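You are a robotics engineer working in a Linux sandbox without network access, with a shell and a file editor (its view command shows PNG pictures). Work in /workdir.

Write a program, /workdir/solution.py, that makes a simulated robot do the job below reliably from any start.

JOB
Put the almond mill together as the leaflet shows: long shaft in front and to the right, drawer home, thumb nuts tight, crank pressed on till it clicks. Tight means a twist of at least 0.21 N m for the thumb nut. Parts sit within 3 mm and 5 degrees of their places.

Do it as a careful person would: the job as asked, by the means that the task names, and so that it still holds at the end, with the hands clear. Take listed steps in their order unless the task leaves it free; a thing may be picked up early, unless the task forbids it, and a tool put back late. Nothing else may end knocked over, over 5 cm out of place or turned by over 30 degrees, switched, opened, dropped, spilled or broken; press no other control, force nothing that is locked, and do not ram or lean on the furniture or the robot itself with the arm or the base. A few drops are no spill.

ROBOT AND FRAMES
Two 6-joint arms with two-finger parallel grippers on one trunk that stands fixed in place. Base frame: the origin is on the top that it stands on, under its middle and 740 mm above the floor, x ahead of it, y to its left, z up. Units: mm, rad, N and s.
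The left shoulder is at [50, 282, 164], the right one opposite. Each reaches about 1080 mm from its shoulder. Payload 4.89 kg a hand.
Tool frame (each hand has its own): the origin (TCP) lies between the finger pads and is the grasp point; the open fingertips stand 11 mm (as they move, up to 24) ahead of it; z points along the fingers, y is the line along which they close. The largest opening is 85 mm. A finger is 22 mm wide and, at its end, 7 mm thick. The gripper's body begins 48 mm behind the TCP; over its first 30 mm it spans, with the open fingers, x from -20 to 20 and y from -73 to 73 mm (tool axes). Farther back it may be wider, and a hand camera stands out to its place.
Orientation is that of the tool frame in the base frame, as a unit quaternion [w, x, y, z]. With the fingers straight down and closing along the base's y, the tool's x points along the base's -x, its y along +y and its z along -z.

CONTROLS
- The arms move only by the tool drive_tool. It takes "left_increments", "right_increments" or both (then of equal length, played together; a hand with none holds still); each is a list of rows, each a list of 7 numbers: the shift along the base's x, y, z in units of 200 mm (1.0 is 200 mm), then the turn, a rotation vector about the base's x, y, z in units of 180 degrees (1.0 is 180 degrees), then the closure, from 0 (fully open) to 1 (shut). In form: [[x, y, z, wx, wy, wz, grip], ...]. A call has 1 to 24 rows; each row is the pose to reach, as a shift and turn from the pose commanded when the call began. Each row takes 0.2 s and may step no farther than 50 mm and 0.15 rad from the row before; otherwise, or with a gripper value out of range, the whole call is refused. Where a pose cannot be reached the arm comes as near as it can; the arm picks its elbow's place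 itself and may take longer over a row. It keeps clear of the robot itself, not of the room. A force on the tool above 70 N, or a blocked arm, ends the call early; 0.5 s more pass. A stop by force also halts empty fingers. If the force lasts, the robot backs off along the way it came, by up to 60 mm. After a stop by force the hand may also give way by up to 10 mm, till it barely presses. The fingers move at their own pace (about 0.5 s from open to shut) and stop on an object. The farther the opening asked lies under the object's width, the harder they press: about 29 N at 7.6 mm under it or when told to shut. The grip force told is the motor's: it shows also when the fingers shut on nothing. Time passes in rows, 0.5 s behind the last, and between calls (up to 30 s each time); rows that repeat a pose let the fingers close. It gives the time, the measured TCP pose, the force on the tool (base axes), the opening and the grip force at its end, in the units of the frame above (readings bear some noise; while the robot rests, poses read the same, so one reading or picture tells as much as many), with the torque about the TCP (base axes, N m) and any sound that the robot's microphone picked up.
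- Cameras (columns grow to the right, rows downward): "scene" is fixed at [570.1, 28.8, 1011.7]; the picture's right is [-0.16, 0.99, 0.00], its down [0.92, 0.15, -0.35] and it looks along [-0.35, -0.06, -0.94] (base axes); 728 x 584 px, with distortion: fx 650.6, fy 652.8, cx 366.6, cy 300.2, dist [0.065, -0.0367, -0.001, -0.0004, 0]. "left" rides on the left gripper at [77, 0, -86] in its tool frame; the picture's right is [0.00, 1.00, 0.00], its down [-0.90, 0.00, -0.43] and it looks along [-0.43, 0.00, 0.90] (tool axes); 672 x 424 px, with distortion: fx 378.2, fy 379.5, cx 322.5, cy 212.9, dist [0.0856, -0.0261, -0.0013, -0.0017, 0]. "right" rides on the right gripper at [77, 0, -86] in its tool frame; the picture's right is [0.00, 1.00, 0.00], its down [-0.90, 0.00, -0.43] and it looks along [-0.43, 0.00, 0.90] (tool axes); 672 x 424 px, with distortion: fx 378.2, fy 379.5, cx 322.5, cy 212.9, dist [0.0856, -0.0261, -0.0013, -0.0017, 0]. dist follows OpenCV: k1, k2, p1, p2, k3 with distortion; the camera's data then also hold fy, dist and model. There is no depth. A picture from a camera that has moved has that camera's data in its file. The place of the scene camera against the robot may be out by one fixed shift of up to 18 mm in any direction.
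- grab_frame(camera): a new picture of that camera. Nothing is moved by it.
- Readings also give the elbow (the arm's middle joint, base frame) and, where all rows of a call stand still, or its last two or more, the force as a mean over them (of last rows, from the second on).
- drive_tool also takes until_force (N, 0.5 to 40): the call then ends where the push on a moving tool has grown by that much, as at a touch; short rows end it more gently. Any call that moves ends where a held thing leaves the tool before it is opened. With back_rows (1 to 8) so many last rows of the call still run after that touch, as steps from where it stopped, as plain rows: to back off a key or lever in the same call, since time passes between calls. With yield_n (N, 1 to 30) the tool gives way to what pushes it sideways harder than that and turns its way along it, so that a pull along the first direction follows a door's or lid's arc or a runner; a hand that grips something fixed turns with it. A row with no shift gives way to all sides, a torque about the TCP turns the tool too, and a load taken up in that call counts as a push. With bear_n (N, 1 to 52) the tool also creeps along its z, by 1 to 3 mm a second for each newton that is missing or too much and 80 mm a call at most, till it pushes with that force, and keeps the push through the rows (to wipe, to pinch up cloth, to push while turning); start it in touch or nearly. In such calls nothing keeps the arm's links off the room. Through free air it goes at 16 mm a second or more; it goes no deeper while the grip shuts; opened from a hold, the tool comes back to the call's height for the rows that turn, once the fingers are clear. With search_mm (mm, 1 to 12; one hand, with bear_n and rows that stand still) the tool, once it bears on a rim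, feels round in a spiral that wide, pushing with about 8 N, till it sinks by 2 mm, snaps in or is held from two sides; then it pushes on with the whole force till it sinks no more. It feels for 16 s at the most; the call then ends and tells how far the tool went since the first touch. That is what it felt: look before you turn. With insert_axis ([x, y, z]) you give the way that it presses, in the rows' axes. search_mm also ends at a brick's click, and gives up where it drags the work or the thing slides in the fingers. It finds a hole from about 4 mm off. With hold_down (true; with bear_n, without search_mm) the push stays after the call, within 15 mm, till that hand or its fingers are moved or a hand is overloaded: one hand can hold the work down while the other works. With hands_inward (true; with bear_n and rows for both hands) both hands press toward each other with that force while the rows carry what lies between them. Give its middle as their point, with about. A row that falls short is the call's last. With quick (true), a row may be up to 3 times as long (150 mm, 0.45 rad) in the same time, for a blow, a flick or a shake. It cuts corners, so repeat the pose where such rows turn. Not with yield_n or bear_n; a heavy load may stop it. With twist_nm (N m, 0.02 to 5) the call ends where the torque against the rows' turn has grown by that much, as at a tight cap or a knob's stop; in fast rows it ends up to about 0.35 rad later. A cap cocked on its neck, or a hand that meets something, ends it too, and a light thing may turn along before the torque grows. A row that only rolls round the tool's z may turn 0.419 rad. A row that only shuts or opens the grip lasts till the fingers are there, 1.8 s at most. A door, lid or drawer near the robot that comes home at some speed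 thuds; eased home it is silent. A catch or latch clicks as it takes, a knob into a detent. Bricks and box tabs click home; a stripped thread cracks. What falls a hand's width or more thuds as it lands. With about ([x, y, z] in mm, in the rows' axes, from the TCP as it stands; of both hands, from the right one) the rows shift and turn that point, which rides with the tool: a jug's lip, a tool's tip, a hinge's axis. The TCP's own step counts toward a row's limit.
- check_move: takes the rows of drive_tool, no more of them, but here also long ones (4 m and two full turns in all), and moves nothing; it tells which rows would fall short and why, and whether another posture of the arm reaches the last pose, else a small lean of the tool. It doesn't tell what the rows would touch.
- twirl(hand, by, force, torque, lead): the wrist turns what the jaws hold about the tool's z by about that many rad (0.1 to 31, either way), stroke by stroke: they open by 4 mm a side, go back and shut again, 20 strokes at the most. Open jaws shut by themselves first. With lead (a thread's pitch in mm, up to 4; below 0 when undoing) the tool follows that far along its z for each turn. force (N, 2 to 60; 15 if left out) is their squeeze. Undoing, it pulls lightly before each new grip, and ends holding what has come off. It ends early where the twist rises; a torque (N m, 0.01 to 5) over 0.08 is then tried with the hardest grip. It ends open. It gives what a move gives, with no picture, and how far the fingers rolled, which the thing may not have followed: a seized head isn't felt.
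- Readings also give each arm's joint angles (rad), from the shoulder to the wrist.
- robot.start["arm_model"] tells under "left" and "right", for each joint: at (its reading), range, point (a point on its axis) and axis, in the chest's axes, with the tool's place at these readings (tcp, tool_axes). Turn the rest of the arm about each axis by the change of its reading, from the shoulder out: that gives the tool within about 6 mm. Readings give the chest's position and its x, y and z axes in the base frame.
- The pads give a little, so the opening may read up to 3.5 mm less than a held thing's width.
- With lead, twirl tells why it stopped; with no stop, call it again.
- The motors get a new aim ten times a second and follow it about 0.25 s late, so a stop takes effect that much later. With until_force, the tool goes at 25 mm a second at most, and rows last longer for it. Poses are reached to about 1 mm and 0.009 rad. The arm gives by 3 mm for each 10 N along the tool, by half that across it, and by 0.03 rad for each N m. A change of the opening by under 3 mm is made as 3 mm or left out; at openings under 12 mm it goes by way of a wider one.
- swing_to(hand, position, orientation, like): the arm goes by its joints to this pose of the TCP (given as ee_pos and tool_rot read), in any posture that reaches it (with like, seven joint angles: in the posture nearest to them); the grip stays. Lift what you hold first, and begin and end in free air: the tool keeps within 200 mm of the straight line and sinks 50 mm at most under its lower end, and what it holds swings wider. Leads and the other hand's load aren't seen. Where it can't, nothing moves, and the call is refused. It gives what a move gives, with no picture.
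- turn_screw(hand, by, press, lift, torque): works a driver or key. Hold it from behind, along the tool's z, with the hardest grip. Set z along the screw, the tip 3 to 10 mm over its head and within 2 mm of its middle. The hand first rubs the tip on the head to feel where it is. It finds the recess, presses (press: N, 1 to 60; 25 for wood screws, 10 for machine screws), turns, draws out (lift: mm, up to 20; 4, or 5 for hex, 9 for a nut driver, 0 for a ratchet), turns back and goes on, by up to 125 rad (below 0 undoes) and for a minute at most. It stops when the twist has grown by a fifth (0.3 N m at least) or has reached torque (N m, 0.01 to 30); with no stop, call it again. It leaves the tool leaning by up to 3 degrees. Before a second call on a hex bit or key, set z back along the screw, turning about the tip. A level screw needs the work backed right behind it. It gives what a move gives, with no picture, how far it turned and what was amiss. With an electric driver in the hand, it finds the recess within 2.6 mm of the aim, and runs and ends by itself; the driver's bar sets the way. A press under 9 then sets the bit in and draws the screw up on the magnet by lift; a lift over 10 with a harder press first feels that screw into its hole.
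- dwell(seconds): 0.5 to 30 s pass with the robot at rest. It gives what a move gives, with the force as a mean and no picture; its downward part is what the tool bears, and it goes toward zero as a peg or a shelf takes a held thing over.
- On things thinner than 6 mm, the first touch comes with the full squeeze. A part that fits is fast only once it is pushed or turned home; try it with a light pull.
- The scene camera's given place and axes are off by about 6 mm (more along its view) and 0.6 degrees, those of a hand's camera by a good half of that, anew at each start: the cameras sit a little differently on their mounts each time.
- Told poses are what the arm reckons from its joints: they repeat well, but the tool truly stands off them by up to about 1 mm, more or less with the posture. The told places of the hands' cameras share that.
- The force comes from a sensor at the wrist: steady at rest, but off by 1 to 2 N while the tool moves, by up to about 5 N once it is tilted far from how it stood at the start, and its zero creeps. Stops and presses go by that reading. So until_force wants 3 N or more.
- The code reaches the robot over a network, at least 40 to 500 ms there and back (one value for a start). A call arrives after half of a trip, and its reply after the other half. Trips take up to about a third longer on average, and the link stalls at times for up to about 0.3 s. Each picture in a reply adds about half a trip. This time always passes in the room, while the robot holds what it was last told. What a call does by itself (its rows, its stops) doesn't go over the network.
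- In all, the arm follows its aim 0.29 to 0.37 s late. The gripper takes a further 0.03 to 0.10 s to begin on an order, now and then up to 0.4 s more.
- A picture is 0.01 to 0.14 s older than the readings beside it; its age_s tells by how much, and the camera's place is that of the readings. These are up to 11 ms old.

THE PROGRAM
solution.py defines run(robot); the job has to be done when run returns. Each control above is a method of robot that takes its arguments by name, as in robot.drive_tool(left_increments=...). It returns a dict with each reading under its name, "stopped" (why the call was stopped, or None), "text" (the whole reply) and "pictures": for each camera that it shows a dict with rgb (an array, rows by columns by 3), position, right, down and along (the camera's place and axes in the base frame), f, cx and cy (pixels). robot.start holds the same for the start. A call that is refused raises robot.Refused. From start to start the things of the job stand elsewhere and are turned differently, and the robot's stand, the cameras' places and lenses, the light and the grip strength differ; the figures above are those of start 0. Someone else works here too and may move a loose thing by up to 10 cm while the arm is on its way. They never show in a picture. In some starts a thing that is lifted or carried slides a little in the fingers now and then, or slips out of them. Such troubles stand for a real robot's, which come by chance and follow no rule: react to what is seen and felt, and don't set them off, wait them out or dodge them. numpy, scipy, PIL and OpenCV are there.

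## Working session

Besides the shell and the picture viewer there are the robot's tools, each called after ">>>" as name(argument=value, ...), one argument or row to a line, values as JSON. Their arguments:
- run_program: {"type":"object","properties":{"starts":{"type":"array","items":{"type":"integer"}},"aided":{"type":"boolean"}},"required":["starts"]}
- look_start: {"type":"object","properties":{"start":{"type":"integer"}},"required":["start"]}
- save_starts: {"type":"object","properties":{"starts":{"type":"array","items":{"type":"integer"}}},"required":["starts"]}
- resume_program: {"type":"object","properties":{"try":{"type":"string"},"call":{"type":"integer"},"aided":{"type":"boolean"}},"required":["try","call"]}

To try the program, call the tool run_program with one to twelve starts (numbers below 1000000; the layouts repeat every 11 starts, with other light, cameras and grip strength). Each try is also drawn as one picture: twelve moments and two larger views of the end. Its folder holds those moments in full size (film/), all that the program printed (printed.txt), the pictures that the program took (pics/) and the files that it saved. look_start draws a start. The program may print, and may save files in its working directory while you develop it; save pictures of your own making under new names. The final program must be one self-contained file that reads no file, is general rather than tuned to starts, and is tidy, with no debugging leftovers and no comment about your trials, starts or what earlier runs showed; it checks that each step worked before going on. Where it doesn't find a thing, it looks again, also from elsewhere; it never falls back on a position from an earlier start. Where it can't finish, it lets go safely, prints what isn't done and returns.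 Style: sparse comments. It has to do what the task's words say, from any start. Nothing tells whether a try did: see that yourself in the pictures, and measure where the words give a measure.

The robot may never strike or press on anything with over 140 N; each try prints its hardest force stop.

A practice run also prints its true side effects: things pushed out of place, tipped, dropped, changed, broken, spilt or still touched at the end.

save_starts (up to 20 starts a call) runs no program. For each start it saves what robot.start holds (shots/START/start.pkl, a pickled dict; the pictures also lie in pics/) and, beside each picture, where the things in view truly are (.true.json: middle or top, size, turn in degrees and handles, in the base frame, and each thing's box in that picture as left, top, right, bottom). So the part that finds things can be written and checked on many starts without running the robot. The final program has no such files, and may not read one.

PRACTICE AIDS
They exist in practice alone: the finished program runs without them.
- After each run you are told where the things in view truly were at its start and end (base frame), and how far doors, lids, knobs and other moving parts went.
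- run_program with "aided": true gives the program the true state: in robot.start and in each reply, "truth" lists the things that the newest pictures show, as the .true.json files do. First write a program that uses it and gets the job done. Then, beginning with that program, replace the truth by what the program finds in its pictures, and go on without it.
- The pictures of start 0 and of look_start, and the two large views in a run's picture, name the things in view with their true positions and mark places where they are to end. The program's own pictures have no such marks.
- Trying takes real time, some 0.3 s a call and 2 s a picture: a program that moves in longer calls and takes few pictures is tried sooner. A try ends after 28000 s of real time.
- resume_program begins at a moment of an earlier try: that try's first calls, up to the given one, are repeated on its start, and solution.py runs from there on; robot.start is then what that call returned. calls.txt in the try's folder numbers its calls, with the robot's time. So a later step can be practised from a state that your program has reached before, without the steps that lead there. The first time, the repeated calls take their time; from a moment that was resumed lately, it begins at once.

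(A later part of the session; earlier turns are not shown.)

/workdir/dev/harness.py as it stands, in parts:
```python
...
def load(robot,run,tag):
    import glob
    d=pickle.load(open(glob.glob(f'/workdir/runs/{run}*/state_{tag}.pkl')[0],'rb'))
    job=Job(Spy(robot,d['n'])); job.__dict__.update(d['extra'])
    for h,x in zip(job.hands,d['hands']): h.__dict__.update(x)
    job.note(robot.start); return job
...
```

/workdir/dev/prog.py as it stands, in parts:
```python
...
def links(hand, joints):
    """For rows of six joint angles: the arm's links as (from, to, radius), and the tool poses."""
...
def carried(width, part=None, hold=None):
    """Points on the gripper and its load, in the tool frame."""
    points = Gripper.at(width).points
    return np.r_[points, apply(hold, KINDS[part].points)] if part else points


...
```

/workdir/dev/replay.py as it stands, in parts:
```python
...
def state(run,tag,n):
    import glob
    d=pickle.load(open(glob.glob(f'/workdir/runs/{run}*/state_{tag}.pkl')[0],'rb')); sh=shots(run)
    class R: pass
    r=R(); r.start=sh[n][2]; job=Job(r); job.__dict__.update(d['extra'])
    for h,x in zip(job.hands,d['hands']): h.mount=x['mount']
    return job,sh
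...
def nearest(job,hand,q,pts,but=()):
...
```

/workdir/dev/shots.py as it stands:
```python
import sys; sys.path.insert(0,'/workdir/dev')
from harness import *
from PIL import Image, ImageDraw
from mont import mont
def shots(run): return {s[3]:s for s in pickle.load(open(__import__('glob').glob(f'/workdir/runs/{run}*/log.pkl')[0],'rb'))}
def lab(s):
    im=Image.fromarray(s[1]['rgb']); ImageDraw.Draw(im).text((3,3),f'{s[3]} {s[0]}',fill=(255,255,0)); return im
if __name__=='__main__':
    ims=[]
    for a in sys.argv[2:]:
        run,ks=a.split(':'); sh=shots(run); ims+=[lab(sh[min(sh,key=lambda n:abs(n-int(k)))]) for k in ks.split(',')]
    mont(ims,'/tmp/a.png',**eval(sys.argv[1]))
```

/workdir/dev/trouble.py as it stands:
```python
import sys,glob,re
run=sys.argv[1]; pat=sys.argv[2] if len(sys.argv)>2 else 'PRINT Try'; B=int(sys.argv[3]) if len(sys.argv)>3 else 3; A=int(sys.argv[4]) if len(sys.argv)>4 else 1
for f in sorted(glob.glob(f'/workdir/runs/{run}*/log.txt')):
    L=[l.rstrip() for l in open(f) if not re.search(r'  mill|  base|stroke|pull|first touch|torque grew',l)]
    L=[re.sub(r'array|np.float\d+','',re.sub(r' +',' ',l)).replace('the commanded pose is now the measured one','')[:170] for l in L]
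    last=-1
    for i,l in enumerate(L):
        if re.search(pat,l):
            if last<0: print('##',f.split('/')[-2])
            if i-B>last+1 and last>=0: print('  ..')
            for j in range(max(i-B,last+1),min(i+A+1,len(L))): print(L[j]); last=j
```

```bash
cd /workdir; python3 dev/trouble.py 028_start1 'INJECT|PRINT' 1 4 | head -50;  python3 dev/trouble.py 028_start3 'INJECT|PRINT' 1 4 | head -60
```

```text
## 028_start1
 110 glance hopper 56.0 [-0.78 -0.24 0.22] 0.0 0.74
 111 INJECT hopper 15 28
 113 [113] extra {'heard': 'thud'}
 114 PRINT Trying again: the hopper slipped out of the hand.
 120 spot hopper [275.78 120.7 17.75] 3 (([279.24, 126.68, 27.9 ]), 0, -0.0) 0.83
 120 plan hopper left [ 330. -310. 330.] room 5.0 lean 0 0
 124 glance hopper 70.3 [-0.29 1.63 0.12] 0.1 0.78
 128 glance hopper 56.0 [-1.9 0.39 -0.02] 0.0 0.74
  ..
 154 [154] drive_tool stopped: stopped in row 3 (right hand): the held thing left the tool; 
 154 PRINT Trying again: the first nut slipped out of the hand.
 160 spot first nut [ 46.26 -83.93 17.59] 3 (([ 59.32, -85.91, 8.3 ]), 180, -0.0) 0.6
 166 spot first nut [ 59.32 -85.91 8.3 ] 3 (([ 57.4 , -86.73, 10.72]), 42, -0.0) 0.69
 166 plan first nut right [330. 310. 330.] room 5.0 lean 11 45
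 169 glance first nut 41.3 [-0.46 1.53 -1.07] 5.2 0.51
 173 glance first nut 27.6 [-0.53 0.18 0. ] 2.2 0.57
 174 INJECT first nut 25 27
 176 [176] extra {'heard': 'thud'}
 177 PRINT Trying again: the first nut slipped out of the hand.
 185 spot first nut [214.54 77.77 167.76] 3 (([35.03, 54.69, 13.8 ]), 90, -0.0) 0.66
 193 spot first nut [35.03 54.69 13.8 ] 3 (([30.3 , 53.64, 8.3 ]), 0, -0.0) 0.78
 193 plan first nut right [380. 180. 600.] room 2.8 lean 30 ('spot', ([ 65., -150.]), 0)
 197 glance first nut 41.3 [ 1.88 -0.48 0.39] 0.0 0.49
  ..
 203 [203] extra {'right hand out of reach, approached as far as the arm can': "row 1 (row 1: the arm would meet the robot's body; short by 13.0 mm and 0.0 rad)"}
 203 PRINT Trying again: the right arm was held up: None.
 204 [204] extra {'right hand out of reach, approached as far as the arm can': "row 1 (row 1: the arm would meet the robot's body; short by 16.0 mm and 0.0 rad)"}
 204 PRINT Trying again: the right arm was held up: None.
 205 [205] extra {'right hand out of reach, approached as far as the arm can': "row 1 (row 1: the arm would meet the robot's body; short by 16.0 mm and 0.0 rad)"}
 205 PRINT Trying again: the right arm was held up: None.
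 206 [206] extra {'right hand out of reach, approached as far as the arm can': "row 1 (row 1: the arm would meet the robot's body; short by 16.0 mm and 0.0 rad)"}
 206 PRINT Trying again: the right arm was held up: None.
 207 [207] extra {'right hand out of reach, approached as far as the arm can': "row 1 (row 1: the arm would meet the robot's body; short by 16.0 mm and 0.0 rad)"}
 207 PRINT Trying again: the right arm was held up: None.
 208 [208] extra {'right hand out of reach, approached as far as the arm can': "row 1 (row 1: the arm would meet the robot's body; short by 16.0 mm and 0.0 rad)"}
 208 PRINT Trying again: the right arm was held up: None.
 209 [209] extra {'right hand out of reach, approached as far as the arm can': "row 1 (row 1: the arm would meet the robot's body; short by 16.0 mm and 0.0 rad)"}
 209 PRINT Trying again: the right arm was held up: None.
 210 [210] extra {'right hand out of reach, approached as far as the arm can': "row 1 (row 1: the arm would meet the robot's body; short by 16.0 mm and 0.0 rad)"}
 210 PRINT Trying again: the right arm was held up: None.
 211 [211] extra {'right hand out of reach, approached as far as the arm can': "row 1 (row 1: the arm would meet the robot's body; short by 16.0 mm and 0.0 rad)"}
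 211 PRINT Trying again: the right arm was held up: None.
 212 [212] extra {'right hand out of reach, approached as far as the arm can': "row 1 (row 1: the arm would meet the robot's body; short by 16.0 mm and 0.0 rad)"}
 212 PRINT Trying again: the right arm was held up: None.
 212 PRINT Stopped: the first nut could not be put in.
 213 [213] extra {'right hand out of reach, approached as far as the arm can': "row 1 (row 1: the arm would meet the robot's body; short by 16.0 mm and 0.0 rad)"}
 213 PRINT While leaving: the right arm was held up: None.
 215 [215] drive_tool stopped: stopped in row 14 (right hand): the held thing left the tool; 
 215 [215] extra {'heard': 'thud'}
## 028_start3
 31 glance drawer 17.3 [ 0.34 -1.35 -0.01] 0.3 0.12
 31 PRINT Trying again: the drawer is not where it was.
 37 spot drawer [316.33 -80.76 20.7 ] 3 (([ 290.53, -129.88, 20.7 ]), 0, 0.0) 0.76
 37 plan drawer right [330. 310. 330.] room 5.0 lean 0 0
 39 glance drawer 17.3 [-0.06 -0.2 0.62] 0.0 0.66
 43 glance drawer 4.1 [-0.01 -0.06 -0.05] 0.0 0.68
  ..
 114 glance hopper 55.9 [ 0.14 -0.39 0.27] 0.1 0.75
 115 INJECT hopper 2 10
 118 PRINT Trying again: the hopper slipped out of the hand.
 125 spot hopper [ 51.46 -146.29 18.44] 3 (([ 42.53, -163.88, 27.9 ]), 0, 0.0) 0.88
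 125 plan hopper right [330. 310. 330.] room 5.0 lean 0 0
 128 glance hopper 70.3 [0.4 0.61 0.78] 0.0 0.78
 132 glance hopper 55.9 [ 0.09 -0.73 0.09] 0.0 0.76
  ..
 153 glance first nut 28.1 [1.14 0.57 0.06] 0.0 0.67
 154 INJECT first nut 5 19
 157 PRINT Trying again: the first nut slipped out of the hand.
 164 spot first nut [269.21 27.87 18.67] 3 (([301.58, 62.26, 8.3 ]), 180, 0.0) 0.62
 171 spot first nut [301.58 62.26 8.3 ] 3 (([301.07, 61.89, 8.3 ]), 180, 0.0) 0.79
 171 plan first nut left [ 330. -310. 330.] room 2.8 lean 45 ('spot', ([322.14, 112.01]), 85)
 175 glance first nut 42.0 [ 0.23 -4.02 0.47] 0.0 0.79
  ..
 198 [198] drive_tool stopped: stopped in row 3 (left hand): the held thing left the tool; 
 198 PRINT Trying again: the first nut slipped out of the hand.
 205 spot first nut [322.55 120.35 17.74] 3 (([316.51, 121.69, 13.8 ]), 90, 0.0) 0.76
 205 plan first nut right [330. 310. 330.] room 5.0 lean 30 60
 209 glance first nut 41.5 [-0.72 0.63 -0.02] 0.5 0.57
 213 glance first nut 27.1 [0.52 0.44 0.04] 0.1 0.68
  ..
 332 glance second nut 28.1 [ 0.85 -0.24 0.02] 0.0 0.74
 333 INJECT second nut 28 35
 336 [336] extra {'heard': 'thud, thud'}
 337 [337] extra {'heard': 'thud, thud'}
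 337 PRINT Trying again: the second nut slipped out of the hand.
 345 spot second nut [169.82 78.71 195.05] 3 None 0
 351 spot second nut [134.74 39.69 140.04] 3 None 0
 357 spot second nut [230. 110. 20.] 3 None 0
 364 spot second nut [ 60. 110. 20.] 3 None 0
  ..
 440 spot second nut [ 400. -300. 20.] 3 None 0
 440 PRINT Stopped: the second nut was not found.
 442 PRINT Not done: second nut, crank, lid.
```

```bash
cd /workdir; python3 dev/trouble.py 028_start9 'INJECT|PRINT|spot' 1 2 | grep -v "thud\|fell" | head -100
```

```text
## 028_start9
 35 glance drawer 0.0 [ 1.61 -2.69 0.01] 0.7 0.15
 35 PRINT Trying again: the fingers missed the drawer.
 43 spot drawer [ 47.86 171.12 21.01] 3 (([140.51, 153.28, 21.01]), 1, -0.3) 0.62
 49 spot drawer [140.51 153.28 21.01] 3 (([120.69, 154.14, 21.49]), 1, 0.3) 0.65
 49 plan drawer left [ 330. -310. 330.] room 5.0 lean 1 0
 52 glance drawer 18.0 [ 0.16 -0.71 0.12] 0.2 0.7
  ..
 58 [58] drive_tool stopped: stopped in row 6 (left hand): the held thing left the tool; 
 58 PRINT Trying again: the drawer slipped out of the hand.
 64 spot drawer [124. 130.04 17.48] 3 (([188.86, 131.45, 23.8 ]), 3, 0.5) 0.6
 72 spot drawer [188.86 131.45 23.8 ] 3 (([188.83, 132.01, 22.66]), 3, -0.5) 0.71
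 72 plan drawer left [ 330. -310. 330.] room 5.0 lean 3 0
 76 glance drawer 18.0 [-0.15 -1.52 0.04] 0.0 0.6
  ..
 147 glance hopper 56.2 [-0.06 -0.66 0.18] 0.1 0.76
 148 INJECT hopper 24 28
 151 PRINT Trying again: the hopper slipped out of the hand.
 157 spot hopper [236.31 36.82 141.78] 3 (([338.75, 119.92, 27.9 ]), 0, -0.0) 0.89
 164 spot hopper [338.75 119.92 27.9 ] 3 (([338.55, 119.75, 27.9 ]), 0, 0.0) 0.88
 164 plan hopper left [ 330. -310. 330.] room 5.0 lean 0 0
 167 glance hopper 70.6 [ 1.04 -0.3 0.25] 0.0 0.76
  ..
 196 glance first nut 27.4 [ 0.77 -0.95 -0.03] 0.0 0.73
 197 INJECT first nut 8 25
 200 PRINT Trying again: the first nut slipped out of the hand.
 207 spot first nut [ 216.35 -105.14 19.7 ] 3 (([ 122.86, -125.97, 8.3 ]), 180, 0.0) 0.65
 213 spot first nut [ 122.86 -125.97 8.3 ] 3 (([ 123.03, -125.64, 8.3 ]), 180, -0.0) 0.67
 213 plan first nut right [330. 310. 330.] room 2.8 lean 45 ('spot', ([ 72.16, -124.13]), 85)
 217 glance first nut 41.8 [ 2.29 -1.69 -0.67] 0.0 0.8
 221 glance first nut 27.7 [ 0.57 -0.7 0.51] 0.0 0.61
 224 [224] drive_tool stopped: stopped in row 17 (right hand): the held thing left the tool; 
 224 PRINT Trying again: the first nut slipped out of the hand.
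 230 spot first nut [ 65.08 -120.27 17.77] 3 (([ 31.51, -96.92, 8.3 ]), 180, -0.0) 0.59
 236 spot first nut [ 31.51 -96.92 8.3 ] 3 (([ 32.85, -97.63, 8.3 ]), 180, -0.0) 0.65
 236 plan first nut right [330. 310. 330.] room 2.8 lean 45 ('spot', ([ 27.99, -152.14]), 85)
 239 glance first nut 42.1 [-1.04 -0.17 -0.69] 0.0 0.69
 243 glance first nut 28.1 [ 0.16 -1.04 0.04] 0.0 0.69
 256 spot first nut [ 20. -150. 13.92] 3 (([ 21.39, -147.83, 13.8 ]), 90, -0.0) 0.77
 256 plan first nut right [380. 180. 600.] room 5.0 lean 30 60
 259 glance first nut 42.1 [-0.01 0.19 -0.18] 2.1 0.57
  ..
 278 choose right 2.360058183532445
 278 PRINT Trying again: the left hand has no room there.
 286 spot first nut [214.78 77.61 143.01] 3 (([215.53, 76.5 , 143.84]), 4, 135.1) 0.57
 292 spot first nut [215.53 76.5 143.84] 3 (([216.14, 76.14, 144.26]), 5, 135.4) 0.63
 292 choose left 2.3600581835325016
 405 check first nut [ 0.59 0.28 -0.24] [-0.42 1.1 -0. ] 0.74
  ..
 413 glance second nut 27.4 [ 0.72 -1.99 -0.02] 0.0 0.7
 414 INJECT second nut 8 14
 417 PRINT Trying again: the second nut slipped out of the hand.
 423 spot second nut [ 158.22 -130.07 20.03] 3 (([ 152.13, -137.26, 8.3 ]), 0, -0.0) 0.78
 423 plan second nut right [330. 310. 330.] room 5.0 lean 0 0
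 426 glance second nut 41.0 [ 1.13 0.39 -1.3 ] 0.0 0.69
  ..
 545 glance crank 5.8 [ 0.47 -0.6 0.43] 0.1 0.65
 546 INJECT crank 6 8
 549 PRINT Trying again: the crank slipped out of the hand.
 558 spot crank [ 186.03 -166.76 20.95] 3 (([ 181.06, -174.56, 12.09]), 8, -0.9) 0.73
 558 plan crank right [330. 310. 330.] room 5.0 lean 22 0
 562 glance crank 19.1 [0.88 0.3 0.75] 0.2 0.75
  ..
 591 glance lid 19.4 [-0.54 -1.56 0.28] 0.6 0.71
 592 INJECT lid 32 44
 596 PRINT Trying again: the lid slipped out of the hand.
 603 spot lid [209.67 76.98 166.16] 3 None 0
 609 spot lid [230. 110. 20.] 3 None 0
 616 spot lid [214.88 9.61 140.01] 3 None 0
 622 spot lid [ 60. 110. 20.] 3 None 0
 631 spot lid [ 230. -110. 20.] 3 None 0
 639 spot lid [400. 110. 20.] 3 None 0
 645 spot lid [230. 300. 20.] 3 (([118.76, 299.43, 17. ]), 0, -0.0) 0.77
 652 spot lid [118.76 299.43 17. ] 3 (([118.41, 299.97, 17. ]), 0, -0.0) 0.77
 652 plan lid left [ 330. -310. 330.] room 5.0 lean 30 30
 656 glance lid 32.8 [0.05 1.78 0.49] 0.1 0.88
  ..
 671 == state lid call 671 t 1997.7
 672 PRINT The almond mill is together.
```

```bash
cd /workdir/dev; grep -h "out of reach" ../runs/02[5-8]*/log.txt | sed 's/.*can.: //; s/row [0-9]*//g; s/short by.*//' | sort | uniq -c; sed -n 196,204p ../runs/028_start1/calls.txt; grep -A3 "^ 20[0-3]" ../runs/028_start1/log.txt | cut -c1-220 | head; cat > /tmp/t6.py <<'EOF'
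import sys; sys.path.insert(0,'/workdir/dev')
from replay import *
job,sh=state('028_start1','hopper',201); h=job.hands[1]
print(h.joints,h.tool[:3,3],nearest(job,h,h.joints,carried(28)))
for k,l in enumerate(links('right',h.joints)[0]): print(k,l[0][0],l[1][0],l[2])
print(job.robot.start.keys())
st=pickle.load(open('/workdir/shots/1/start.pkl','rb')); print({k:v for k,v in st['arm_model'].items() if k not in('left','right')}, list(st.keys()))
EOF
python3 /tmp/t6.py
```

```text
     16 " (: the arm would meet the robot's body; 
196 562.4 s drive_tool
197 562.5 s grab_frame
198 563.5 s drive_tool
199 567.4 s drive_tool
200 568.5 s drive_tool
201 568.6 s grab_frame
202 569.9 s drive_tool
203 574.9 s drive_tool
204 575.9 s drive_tool
 201 glance first nut 27.3 [-0.28  0.09 -0.03] 0.0 0.5
 202   [202] extra {'right hand out of reach, approached as far as the arm can': "row 2 (row 2: the arm would meet the robot's body; short by 3.0 mm and 0.0 rad)"}
 203   [203] extra {'right hand out of reach, approached as far as the arm can': "row 1 (row 1: the arm would meet the robot's body; short by 13.0 mm and 0.0 rad)"}
 203 PRINT Trying again: the right arm was held up: None.
 204   [204] extra {'right hand out of reach, approached as far as the arm can': "row 1 (row 1: the arm would meet the robot's body; short by 16.0 mm and 0.0 rad)"}
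 204 PRINT Trying again: the right arm was held up: None.
 205   [205] extra {'right hand out of reach, approached as far as the arm can': "row 1 (row 1: the arm would meet the robot's body; short by 16.0 mm and 0.0 rad)"}
[1.27 0.46 1.82 1.77 1.45 0.2 ] [37.8 62.1 31.4] [(3.4, 'tool[11. 14. 21.]', 'post0'), (22.9, 'tool[ 89.   9. -78.]', 'post1'), (39.5, 'link8', 'post0')]
0 [  60. -420.    0.] [  60. -420.   24.] 76
1 [  60. -420.   24.] [  60. -420.  184.] 64
2 [  60. -420.  164.] [ -85.22 -375.11  164.  ] 62
3 [ -71.84 -379.25  164.  ] [ -16.46 -200.08  545.39] 46
4 [ 115.38 -240.83  545.39] [ -29.84 -195.94  545.39] 62
5 [ 108.7  -238.76  545.39] [196.47  45.21 289.81] 42
6 [215.58  39.3  289.81] [ 75.14  82.71 289.81] 43
7 [ 69.99  66.06 299.62] [100.87 165.95 240.73] 43
8 [106.07 174.54 258.02] [ 65.78 107.96 123.98] 42
dict_keys(['stopped', 'text', 'time_s', 'left_ee_pos', 'left_tool_rot', 'left_contact_force', 'left_mean force', 'left_wrist_torque', 'left_gripper_width', 'left_finger_force', 'left_joint angles', 'left_elbow', 'right_ee_pos', 'right_tool_rot', 'right_contact_force', 'right_mean force', 'right_wrist_torque', 'right_gripper_width', 'right_finger_force', 'right_joint angles', 'right_elbow', "right joints allow a turn about the tool's z of", 'chest position', 'chest axes', 'truth'])
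{} ['stopped', 'text', 'time_s', 'left_ee_pos', 'left_tool_rot', 'left_contact_force', 'left_wrist_torque', 'left_gripper_width', 'left_finger_force', 'left_joint angles', 'left_elbow', 'right_ee_pos', 'right_tool_rot', 'right_contact_force', 'right_wrist_torque', 'right_gripper_width', 'right_finger_force', 'right_joint angles', 'right_elbow', 'chest position', 'chest axes', 'pictures', 'arm_model']
```

View /workdir/runs/028_start1/film.png

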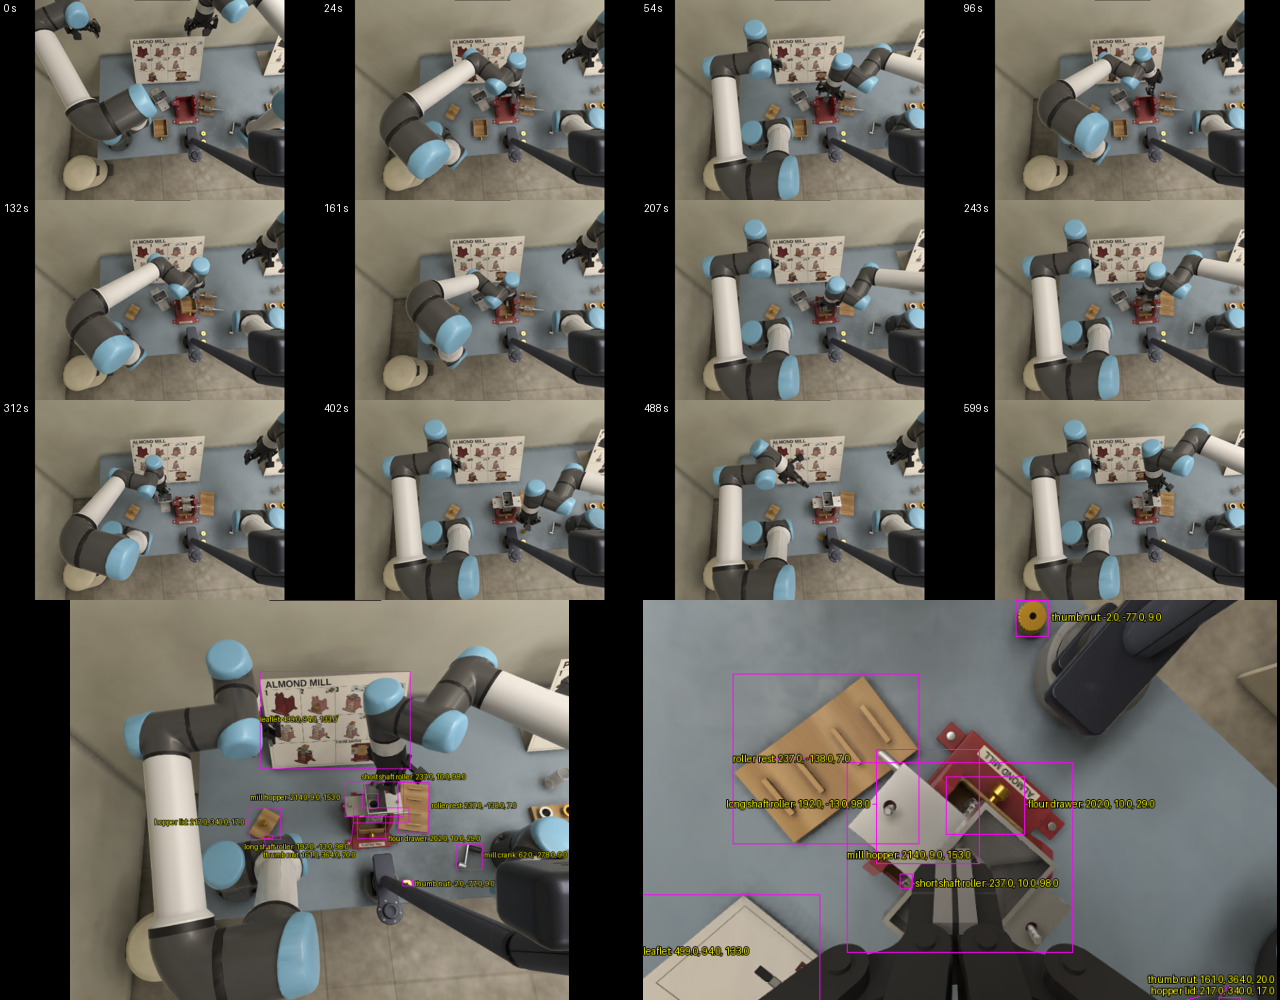

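```bash
cd /workdir && wc -l src/*.py && cat src/a_geometry.py src/b_parts.py src/c_arm.py
```

```text
  255 src/a_geometry.py
  110 src/b_parts.py
  137 src/c_arm.py
  340 src/d_vision.py
  210 src/e_motion.py
  258 src/f_plan.py
  146 src/g_look.py
  355 src/h_job.py
 1811 total
"""Puts the almond mill together: drawer, rollers, hopper, thumb nuts, crank, lid.

Parts are found by fitting their shapes to the pictures. Poses are 4x4 matrices in mm.
A part's own axes are those of the mill it ends up in: x to the right, y to the back, z up.
"""
from itertools import chain, combinations, islice, product

import cv2
import numpy as np
from scipy.ndimage import gaussian_filter, maximum_filter
from scipy.spatial import ConvexHull, cKDTree
from scipy.spatial.transform import Rotation

X, Y, Z = np.eye(3)
PI = np.pi
norm = np.linalg.norm


def log(*words):
    print(*words)


class Failed(Exception):
    """A step could not be done."""


# ---------------------------------------------------------------- geometry

def unit(v):
    return v / np.maximum(norm(v, axis=-1, keepdims=True), 1e-12)


def shift(p):
    T = np.eye(4)
    T[:3, 3] = p
    return T


def turn(rotvec):
    T = np.eye(4)
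    T[:3, :3] = cv2.Rodrigues(np.array(rotvec, float))[0]
    return T


def yaws(count):
    return [turn(2 * PI * k / count * Z) for k in range(count)]


def frame(p, x, y, z):
    T = shift(p)
    T[:3, :3] = Rotation.from_matrix(np.c_[x, y, z]).as_matrix()
    return T


def nudge(v):
    return shift(v[:3]) @ turn(v[3:6])


def inv(T):
    out = np.eye(4)
    out[:3, :3] = T[:3, :3].T
    out[:3, 3] = -T[:3, :3].T @ T[:3, 3]
    return out


def apply(T, points):
    return points @ T[:3, :3].T + T[:3, 3]


def rotvec(T):
    return Rotation.from_matrix(T[:3, :3]).as_rotvec()


def gap(A, B):
    """Distance and angle between two poses."""
    return norm(A[:3, 3] - B[:3, 3]), norm(rotvec(inv(A) @ B))


def blend(A, B, share):
    return shift(share * (B[:3, 3] - A[:3, 3])) @ A @ turn(share * rotvec(inv(A) @ B))


def aim(eye, target, up):
    """A camera's pose."""
    along = unit(np.subtract(target, eye))
    right = unit(np.cross(along, up))
    return frame(eye, right, np.cross(along, right), along)


def across(t):
    a = unit(np.cross(t, np.eye(3)[np.argmin(np.abs(t), axis=-1)]))
    return a, np.cross(t, a)


def ring(axis, count):
    u, v = across(np.array(axis, float))
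    a = np.arange(count)[:, None] * 2 * PI / count
    return np.cos(a) * u + np.sin(a) * v, np.cos(a) * v - np.sin(a) * u


class Hull:
    """A convex solid."""

    def __init__(self, stuff, corners):
        self.stuff, self.corners = stuff, np.array(corners, float)
        planes = ConvexHull(self.corners).equations
        self.planes = planes[np.unique(planes.round(5) + 0.0, axis=0, return_index=True)[1]]

    def distance(self, points):
        beyond = points @ self.planes[:, :3].T + self.planes[:, 3]
        outside = np.maximum(self.corners.min(0) - points, points - self.corners.max(0))
        deepest = beyond.max(-1)
        return np.where(deepest > 0, np.maximum(deepest, norm(np.maximum(outside, 0), axis=-1)), deepest)

    def edges(self, step):
        on = np.abs(self.corners @ self.planes[:, :3].T + self.planes[:, 3]) < 1e-4
        for i, j in combinations(range(len(self.corners)), 2):
            d = self.corners[j] - self.corners[i]
            n = int(norm(d) / step + 0.4)
            if n and (on[i] & on[j]).sum() > 1:
                yield self.corners[i] + np.outer((np.arange(n) + 0.5) / n, d), np.tile(unit(d), (n, 1))


class Rod:
    """A cylinder from a to b; rims names the ends whose edges are sharp."""

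    def __init__(self, stuff, a, b, radius, rims=(0, 1)):
        self.stuff, self.radius, self.rims = stuff, radius, rims
        self.a, self.b = np.array(a, float), np.array(b, float)
        self.axis, self.length = unit(self.b - self.a), norm(self.b - self.a)
        out = ring(self.axis, 24)[0]
        ends = [[*self.axis, -self.axis @ self.b], [*-self.axis, self.axis @ self.a]]
        self.planes = np.r_[np.c_[out, -out @ self.a - 0.992 * radius], ends]
        self.corners = np.r_[self.a + radius * out[::2], self.b + radius * out[::2]]

    def distance(self, points):
        h = (points - self.a) @ self.axis
        side = norm(points - self.a - h[..., None] * self.axis, axis=-1) - self.radius
        end = np.maximum(-h, h - self.length)
        return np.where((side > 0) & (end > 0), np.hypot(side, end), np.maximum(side, end))

    def edges(self, step):
        out, along = ring(self.axis, max(12, int(2 * PI * self.radius / step)))
        for k in self.rims:
            yield (self.a, self.b)[k] + self.radius * out, along

    def flanks(self, eye, step):
        w = eye - self.a
        w = w - (w @ self.axis) * self.axis
        c, w = min(self.radius / max(norm(w), 1e-6), 1), unit(w)
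        n = max(2, int(1.5 * self.length / step))
        spine = self.a + np.outer((np.arange(n) + 1) / (n + 1), self.b - self.a)
        for k in (-1, 1):
            out = c * w + k * np.sqrt(1 - c * c) * np.cross(self.axis, w)
            yield spine + self.radius * out, np.tile(self.axis, (n, 1))


def box(stuff, xs, ys, zs):
    return Hull(stuff, list(product(xs, ys, zs)))


def slab(stuff, xs, profile):
    return Hull(stuff, [(x, y, z) for x in xs for y, z in profile])


def joined(pairs):
    return [np.concatenate(column) for column in zip(*pairs)]


class Shape:
    """A union of solids, with the edges that show in a picture."""

    def __init__(self, solids, holes=(), step=4.0):
        self.solids, self.holes, self.step = solids, holes, step
        self.corners = np.concatenate([s.corners for s in solids])
        self.low, self.high = self.corners.min(0), self.corners.max(0)
        self.middle, self.radius = (self.low + self.high) / 2, norm(self.high - self.low) / 2
        self.centres = np.array([s.corners.mean(0) for s in solids])
        self.radii = np.array([norm(s.corners - c, axis=1).max() for s, c in zip(solids, self.centres)])
        self.sharp = None

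    def distance(self, points):
        return np.min([s.distance(points) for s in self.solids], axis=0)

    def skin(self, step):
        """Points spread over the corners and edges."""
        return np.concatenate([self.corners] + [p for s in self.solids for p, _ in s.edges(step)])

    def outline(self, eye):
        if self.sharp is None:
            points, along = joined(e for s in self.solids for e in s.edges(self.step))
            u, v = across(along)
            a = (np.arange(24)[:, None, None] + 0.37) * PI / 12
            solid = (self.distance(points + 0.4 * (np.cos(a) * u + np.sin(a) * v)) < 0).sum(0)
            keep = (np.abs(solid - 12) > 1) & (solid < 22)
            self.sharp = [(points[keep], along[keep])]
            for centre, axis, radius in self.holes:
                out, along = ring(axis, 14)
                self.sharp.append((centre + radius * out, along))
        flanks = [f for s in self.solids if isinstance(s, Rod) for f in s.flanks(eye, self.step)]
        return joined(self.sharp + flanks)

    def hides(self, eye, points, slack=0.25):
        """Which of the points a solid hides from the eye; a positive slack shrinks the solids."""
        hidden = np.zeros(len(points), bool)
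        if not len(points):
            return hidden
        sight = unit(points.mean(0) - eye)
        cone = np.arccos(np.clip((unit(points - eye) @ sight).min(), -1, 1))
        away = self.centres - eye
        size = np.arcsin(np.minimum((self.radii + 3) / norm(away, axis=1), 1))
        for k in np.flatnonzero((np.arccos(np.clip(unit(away) @ sight, -1, 1)) < cone + size) | (size > 1.5)):
            planes = self.solids[k].planes
            ahead = (points - eye) @ planes[:, :3].T
            t = -(planes[:, :3] @ eye + planes[:, 3] + slack) / np.where(ahead == 0, 1e-9, ahead)
            hidden |= np.maximum(np.where(ahead < 0, t, 0).max(1), 0) < np.minimum(np.where(ahead >= 0, t, 1).min(1), 1)
        return hidden

    def lowest(self, pose):
        return apply(pose, self.corners)[:, 2].min()

    def plan(self, pose, count):
        """Points seen from above: on each kind of stuff, and on the table just around the shape."""
        corners = apply(pose, self.corners)[:, :2]
        xy = np.random.default_rng(0).uniform(corners.min(0) - 12, corners.max(0) + 12, (4000, 2))
        tops = []
        for s in self.solids:
            planes = s.planes @ inv(pose)
            room = -(xy @ planes[:, :2].T + planes[:, 3]) / np.where(np.abs(planes[:, 2]) < 1e-6, 1e-6, planes[:, 2])
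            rising = planes[:, 2] > -1e-6
            top = room[:, rising].min(1)
            tops.append(np.where(top > room[:, ~rising].max(1), top, -np.inf))
        top, stuff = np.max(tops, 0), np.array([s.stuff for s in self.solids])[np.argmax(tops, 0)]
        on = np.isfinite(top)
        away = cKDTree(xy[on]).query(xy)[0]
        faces = {s.stuff: np.c_[xy, top - 2][on & (stuff == s.stuff)][:count] for s in self.solids}
        return faces, np.c_[xy, 0 * away][(away > 7) & (away < 14)][:count]


def nearness(points, things, limit):
    """How far points are from the nearest of these posed shapes, up to a limit."""
    room = np.zeros(points.shape[:-1]) + limit
    for shape, pose in things:
        local = apply(inv(pose), points)
        near = np.maximum(shape.low - local, local - shape.high).max(-1) < room
        if near.any():
            room[near] = np.minimum(room[near], shape.distance(local[near]))
    return room


def above(points, things):
    """How far points are from the table or a thing."""
    return nearness(points, things, points[..., 2])


# ---------------------------------------------------------------- the things

FLOOR, WALL_TOP, SLOT_Y, SHAFT_Z, STUD_X, STUD_TOP = 8.0, 124.7, 23.0, 98.1, 68.0, 146.0
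PLATE, HOPPER_HEIGHT, NUT_HEIGHT, SHAFT_END = 3.0, 56.0, 16.6, 103.6


def mill_shape():
    solids = [box('red', (-60, 60), (-96.8, 59.8), (0, FLOOR)), box('red', (-43.1, 43.1), (52.2, 56), (FLOOR, 68.8))]
    for s in (-1, 1):
        wall = (s * 43.1, s * 54.9)
        middle = [(k * y, z) for k in (-1, 1) for y, z in ((17.9, 94.1), (17.9, 123.2), (16.4, WALL_TOP))]
        solids += [box('red', wall, (-55.7, 55.7), (FLOOR, 94.1)), slab('red', wall, middle),
                   box('red', (s * 54.9, s * 80.9), (-11.9, 11.9), (114, WALL_TOP)),
                   Rod('steel', (s * STUD_X, 0, WALL_TOP), (s * STUD_X, 0, STUD_TOP), 3.05, (0,))]
        for k, tab in ((-1, -80.2), (1, 42.6)):
            horn = ((28, 94.1), (55.7, 94.1), (40.1, WALL_TOP), (29.5, WALL_TOP), (28, 123.2))
            solids += [slab('red', wall, [(k * y, z) for y, z in horn]),
                       box('red', (s * 60, s * 82.1), (tab - 11.8, tab + 11.8), (0, 3.7)),
                       Rod('steel', (s * 72.1, tab, 3.7), (s * 72.1, tab, 7.1), 4.9, (1,))]
    return Shape(solids, step=5)


def drawer_shape():
    solids = [box('wood', (-37.2, 37.2), (-48.4, 48.4), (0, 4.5)),
              Rod('brass', (0, -52, 24), (0, -60, 24), 4.3, ()), Rod('brass', (0, -60, 24), (0, -72, 24), 8.3, ())]
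    for s in (-1, 1):
        solids += [box('wood', (-40.8, 40.8), (s * 48.4, s * 51.8), (0, 41.4)),
                   box('wood', (s * 37.2, s * 40.8), (-48.4, 48.4), (0, 41.4))]
    return Shape(solids)


def roller_shape(end):
    return Shape([Rod('stone', -24.9 * X, 24.9 * X, 22),
                  Rod('steel', -41.7 * X, -24.9 * X, 7, (0,)), Rod('steel', 24.9 * X, 41.7 * X, 7, (1,)),
                  Rod('steel', -57.8 * X, -41.7 * X, 3.8, (0,)), Rod('steel', 41.7 * X, end * X, 3.8, (1,))], step=3)


def hopper_shape():
    funnel = [(i * x, j * y, z) for i in (-1, 1) for j in (-1, 1) for x, y, z in ((16.5, 16.5, PLATE), (28.1, 45.1, 41.8))]
    solids = [box('steel', (-81.1, 81.1), (-30.1, 30.1), (0, PLATE)), Hull('steel', funnel)]
    for s in (-1, 1):
        solids += [box('steel', (s * 25, s * 28.1), (-45.1, 45.1), (41.8, 55.8)),
                   box('steel', (-25, 25), (s * 42, s * 45.1), (41.8, 55.8))]
    return Shape(solids, [((s * STUD_X, 0, PLATE), Z, 3.8) for s in (-1, 1)])


def nut_shape():
    return Shape([Rod('brass', 6.3 * Z, NUT_HEIGHT * Z, 13.8), Rod('brass', 0 * Z, 6.3 * Z, 6.8, (0,))],
                 [(height * Z, Z, 2.9) for height in (0, NUT_HEIGHT)], step=3)


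def crank_shape():
    """Origin at the socket's mouth, the arm along y."""
    return Shape([Rod('steel', 0 * X, 21.2 * X, 9), box('steel', (15.6, 20.6), (0, 66.6), (-6.5, 6.5)),
                  Rod('black', (26, 60.3, 0), (59, 60.3, 0), 8.3, (1,))], [(0 * X, X, 4.6)], step=3)


def lid_shape():
    return Shape([box('wood', (-30.2, 30.2), (-47.2, 47.2), (6, 11.6)), box('wood', (-24, 24), (-41, 41), (0, 6)),
                  Rod('brass', 11.6 * Z, 18 * Z, 5.2, ()), Rod('brass', 18 * Z, 34 * Z, 9.2, ())])


class Rest:
    """A way in which a shape lies on the table, tipped about its x; it looks the same after a turn by period."""

    def __init__(self, shape, period=2 * PI, tip=0.0, clear=0.0):
        self.pose, self.period = shift((clear - shape.lowest(turn(tip * X))) * Z) @ turn(tip * X), period
        self.faces, self.around = shape.plan(self.pose, 48)


class Kind:
    """A sort of thing: its shape, and its rests with the usual one first."""

    def __init__(self, shape, *rests):
        self.shape, self.points = shape, shape.skin(15)
        self.rests = [Rest(shape, *rest) for rest in rests or [()]]


def leaflet_kind():
    """Only its foot stands out: higher up the wall behind has the same colour."""
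    kind = Kind(Shape([slab('paper', (-210, 210), ((-96, 0), (96, 0), (52, 265)))], step=12))
    row = np.linspace(-198, 198, 17)
    inside = [(x, -88) for x in row] + list(product((-198, 198), range(-88, -50, 8)))
    outside = [(x, -108) for x in row] + list(product((-226, 226), range(-96, -58, 8)))
    kind.rests[0].faces = {'paper': np.array([(x, y, 1.8 * (y + 96)) for x, y in inside])}
    kind.rests[0].around = np.array([(x, y, 0.0) for x, y in outside])
    return kind


NUT = Kind(nut_shape(), (0,), (0, PI), (2 * PI, 0.73), (2 * PI, PI / 2))
KINDS = {
    'mill': Kind(mill_shape()),
    'drawer': Kind(drawer_shape()),
    'long roller': Kind(roller_shape(SHAFT_END)),
    'short roller': Kind(roller_shape(57.8), (PI, 0, 8), (PI,)),
    'roller rest': Kind(Shape([box('wood', (-45, 45), (-80, 80), (0, 7.5))], step=5), (PI,)),
    'hopper': Kind(hopper_shape(), (PI,)),
    'lid': Kind(lid_shape(), (PI,)),
    'crank': Kind(crank_shape(), (), (2 * PI, PI)),
    'first nut': NUT,
    'second nut': NUT,
    'leaflet': leaflet_kind(),
}
POST = [(Shape([Rod('robot', 0 * Z, 52 * Z, 51), Rod('robot', 52 * Z, 86 * Z, 45),
                box('robot', (-120, 71), (-29, 29), (86, 104))]), np.eye(4)),
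        (Shape([Rod('robot', (-2, 0, 100), (-155, 0, 780), 18)]), np.eye(4)),
        (Shape([box('robot', (-190, -60), (-50, 50), (780, 920))]), np.eye(4))]
LONG_END = Shape([Rod('steel', 64 * X, SHAFT_END * X, 3.8, (1,))], step=3)


# ---------------------------------------------------------------- the arms

INWARD = {'left': -1, 'right': 1}
JOINT_LOW = np.array([-2.96, -1.65, 0.04, -1.15, -2.96, -3.05])
JOINT_HIGH = np.array([2.96, 1.95, 2.86, 4.76, 2.96, 3.05])
UPPER_ARM, FOREARM, SIDE_STEP, WRIST, HAND = 425.0, 392.0, 134.0, 100.0, 242.0
OPEN = 85.0
DOWN = turn(PI * Y)
CAMERA = frame((77, 0, -86), Y, (-0.903, 0, -0.43), (-0.43, 0, 0.903))


def shoulder(hand):
    return np.array([60.0, -420.0 * INWARD[hand], 164.0])


def links(hand, joints):
    """For rows of six joint angles: the arm's links as (from, to, radius), and the tool poses."""
    s, q = INWARD[hand], np.atleast_2d(joints)[:, :, None]
    ahead = np.cos(q[:, 0]) * X + s * np.sin(q[:, 0]) * Y
    side = s * np.cross(Z, ahead)
    base = shoulder(hand) + 0 * ahead
    elbow = base + UPPER_ARM * (np.sin(q[:, 1]) * ahead + np.cos(q[:, 1]) * Z)
    fore = q[:, 1] + q[:, 2]
    wrist1 = elbow + FOREARM * (np.sin(fore) * ahead + np.cos(fore) * Z) + 7 * side
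    wrist2 = wrist1 + (SIDE_STEP - 7) * side
    pitch = fore - q[:, 3]
    neck = np.cos(pitch) * ahead - np.sin(pitch) * Z
    wrist3 = wrist2 + WRIST * neck
    z = np.cos(q[:, 4]) * side - np.sin(q[:, 4]) * (np.sin(pitch) * ahead + np.cos(pitch) * Z)
    x = -np.cos(q[:, 5]) * neck - s * np.sin(q[:, 5]) * np.cross(z, neck)
    tools = np.tile(np.eye(4), (len(q), 1, 1))
    tools[:, :3] = np.stack([x, np.cross(z, x), z, wrist3 + HAND * z], -1)
    return [(base - 164 * Z, base - 140 * Z, 76), (base - 140 * Z, base + 20 * Z, 64), (base, base + 152 * side, 62),
            (base + 138 * side, elbow + 138 * side, 46), (elbow, elbow + 152 * side, 62), (elbow + 7 * side, wrist1, 42),
            (wrist1 - 20 * side, wrist2, 43), (wrist2 - 20 * neck, wrist3, 43), (wrist3 - 20 * z, wrist3 + 135 * z, 42)], tools


def tool_at(hand, joints):
    return links(hand, joints)[1][0]


def arm_shape(hand, joints):
    rods = []
    for k, (a, b, radius) in enumerate(links(hand, joints)[0]):
        end = 0.8 * radius * unit(b[0] - a[0])
        rods.append(Rod('robot', a[0] - end * (k > 1), b[0] + end * (0 < k < 8), radius - 1))
    return Shape(rods)


def reach(hand, tool):
    """The joint angles for a tool pose, elbow up and wrist unflipped; None if out of range."""
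    s, z = INWARD[hand], tool[:3, 2]
    w = tool[:3, 3] - HAND * z - shoulder(hand)
    square = w[0] ** 2 + w[1] ** 2 - SIDE_STEP ** 2
    if square < 50 ** 2:
        return None
    out = np.sqrt(square)
    pan = (np.arctan2(w[1], w[0]) - np.arctan2(s * SIDE_STEP, out) + PI) % (2 * PI) - PI
    c, n = np.cos(pan), np.sin(pan)
    bend = np.arccos(np.clip(s * (c * z[1] - n * z[0]), -1, 1))
    pitch = np.arctan2(-c * z[0] - n * z[1], -z[2])
    neck = np.array([c * np.cos(pitch), n * np.cos(pitch), -np.sin(pitch)])
    u, v = out - WRIST * np.cos(pitch), w[2] + WRIST * np.sin(pitch)
    cosine = (u * u + v * v - UPPER_ARM ** 2 - FOREARM ** 2) / (2 * UPPER_ARM * FOREARM)
    if abs(cosine) > 1:
        return None
    elbow = np.arccos(cosine)
    lift = np.arctan2(u, v) - np.arctan2(FOREARM * np.sin(elbow), UPPER_ARM + FOREARM * cosine)
    roll = s * np.arctan2(tool[:3, 1] @ neck, -tool[:3, 0] @ neck)
    q = np.array([s * pan, lift, elbow, (lift + elbow - pitch - JOINT_LOW[3]) % (2 * PI) + JOINT_LOW[3], bend, roll])
    return q if within_range(q) else None


def within_range(q):
    return np.all(q > JOINT_LOW + 0.03) and np.all(q < JOINT_HIGH - 0.03) and 0.3 < q[4] < PI - 0.3


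def fingertip(width):
    """How far the fingertips stand ahead of the TCP; they advance as they close."""
    return 11.3 + 0.94 * (np.sqrt(57.15 ** 2 - (width / 2 - 5) ** 2) - 43.1)


def pads(width):
    tip = fingertip(width)
    face = ((11, tip - 37.3), (11, tip - 3.2), (8, tip))
    return [Hull('robot', [(k * x, s * (width / 2 + y), z) for k in (-1, 1) for x, z in face for y in (0, 6.4)]) for s in (-1, 1)]


OPEN_PADS = Shape(pads(OPEN + 0.8), step=2)


class Gripper:
    """The fingers, their linkage and the camera at one opening, in the tool frame."""
    made = {}

    def __init__(self, width):
        tip, half = fingertip(width), width / 2
        solids = pads(width)
        for s in (-1, 1):
            def profile(*points):
                return [(s * (half + y), tip + z) for y, z in points]
            knuckle = (s * (62 + 0.08 * width), -62 - 0.3 * width)
            solids += [slab('robot', (-7.6, 7.6), profile((6, -7), (11, -7), (12.8, -12), (12.8, -37), (1, -37))),
                       slab('robot', (-7.6, 7.6), profile((1, -37), (14, -37), (26, -47), (1, -52))),
                       slab('robot', (-13.5, 13.5), profile((22, -45), (28, -46), (32, -52)) + [knuckle, (s * 30, -90)]),
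                       slab('robot', (-19.5, 19.5), profile((2, -41), (13, -41), (15, -48)) + [(s * 19, -82), (s * 6, -82)])]
        self.fingers = Shape(solids)
        self.whole = Shape(solids + [
            Rod('robot', -142 * Z, -68 * Z, 38), box('robot', (-20, 20), (-38, 38), (-70, -52)),
            box('robot', (-62, -30), (-22, 22), (-150, -112)), Rod('robot', (35, 0, -140), (80, 0, -100), 8),
            Hull('robot', apply(CAMERA, np.array(list(product((-14, 14), (-14, 14), (-27, 2))), float)))])
        self.points = self.whole.skin(10)

    @classmethod
    def at(cls, width):
        key = int(round(min(max(width, 0), OPEN)))
        if key not in cls.made:
            cls.made[key] = cls(float(key))
        return cls.made[key]


def link_distance(link, points):
    a, b, radius = link
    d = (b - a)[:, None]
    share = np.clip(((points - a[:, None]) * d).sum(-1) / (d * d).sum(-1), 0, 1)
    return norm(points - a[:, None] - share[..., None] * d, axis=-1) - radius


def link_balls(arm):
    points, radii = [], []
    for a, b, radius in arm:
        n = int(norm(b[0] - a[0]) / radius) + 2
        points.append(a[:, None] + np.linspace(0, 1, n)[:, None] * (b - a)[:, None])
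        radii += [radius] * n
    return np.concatenate(points, 1), np.array(radii)
```

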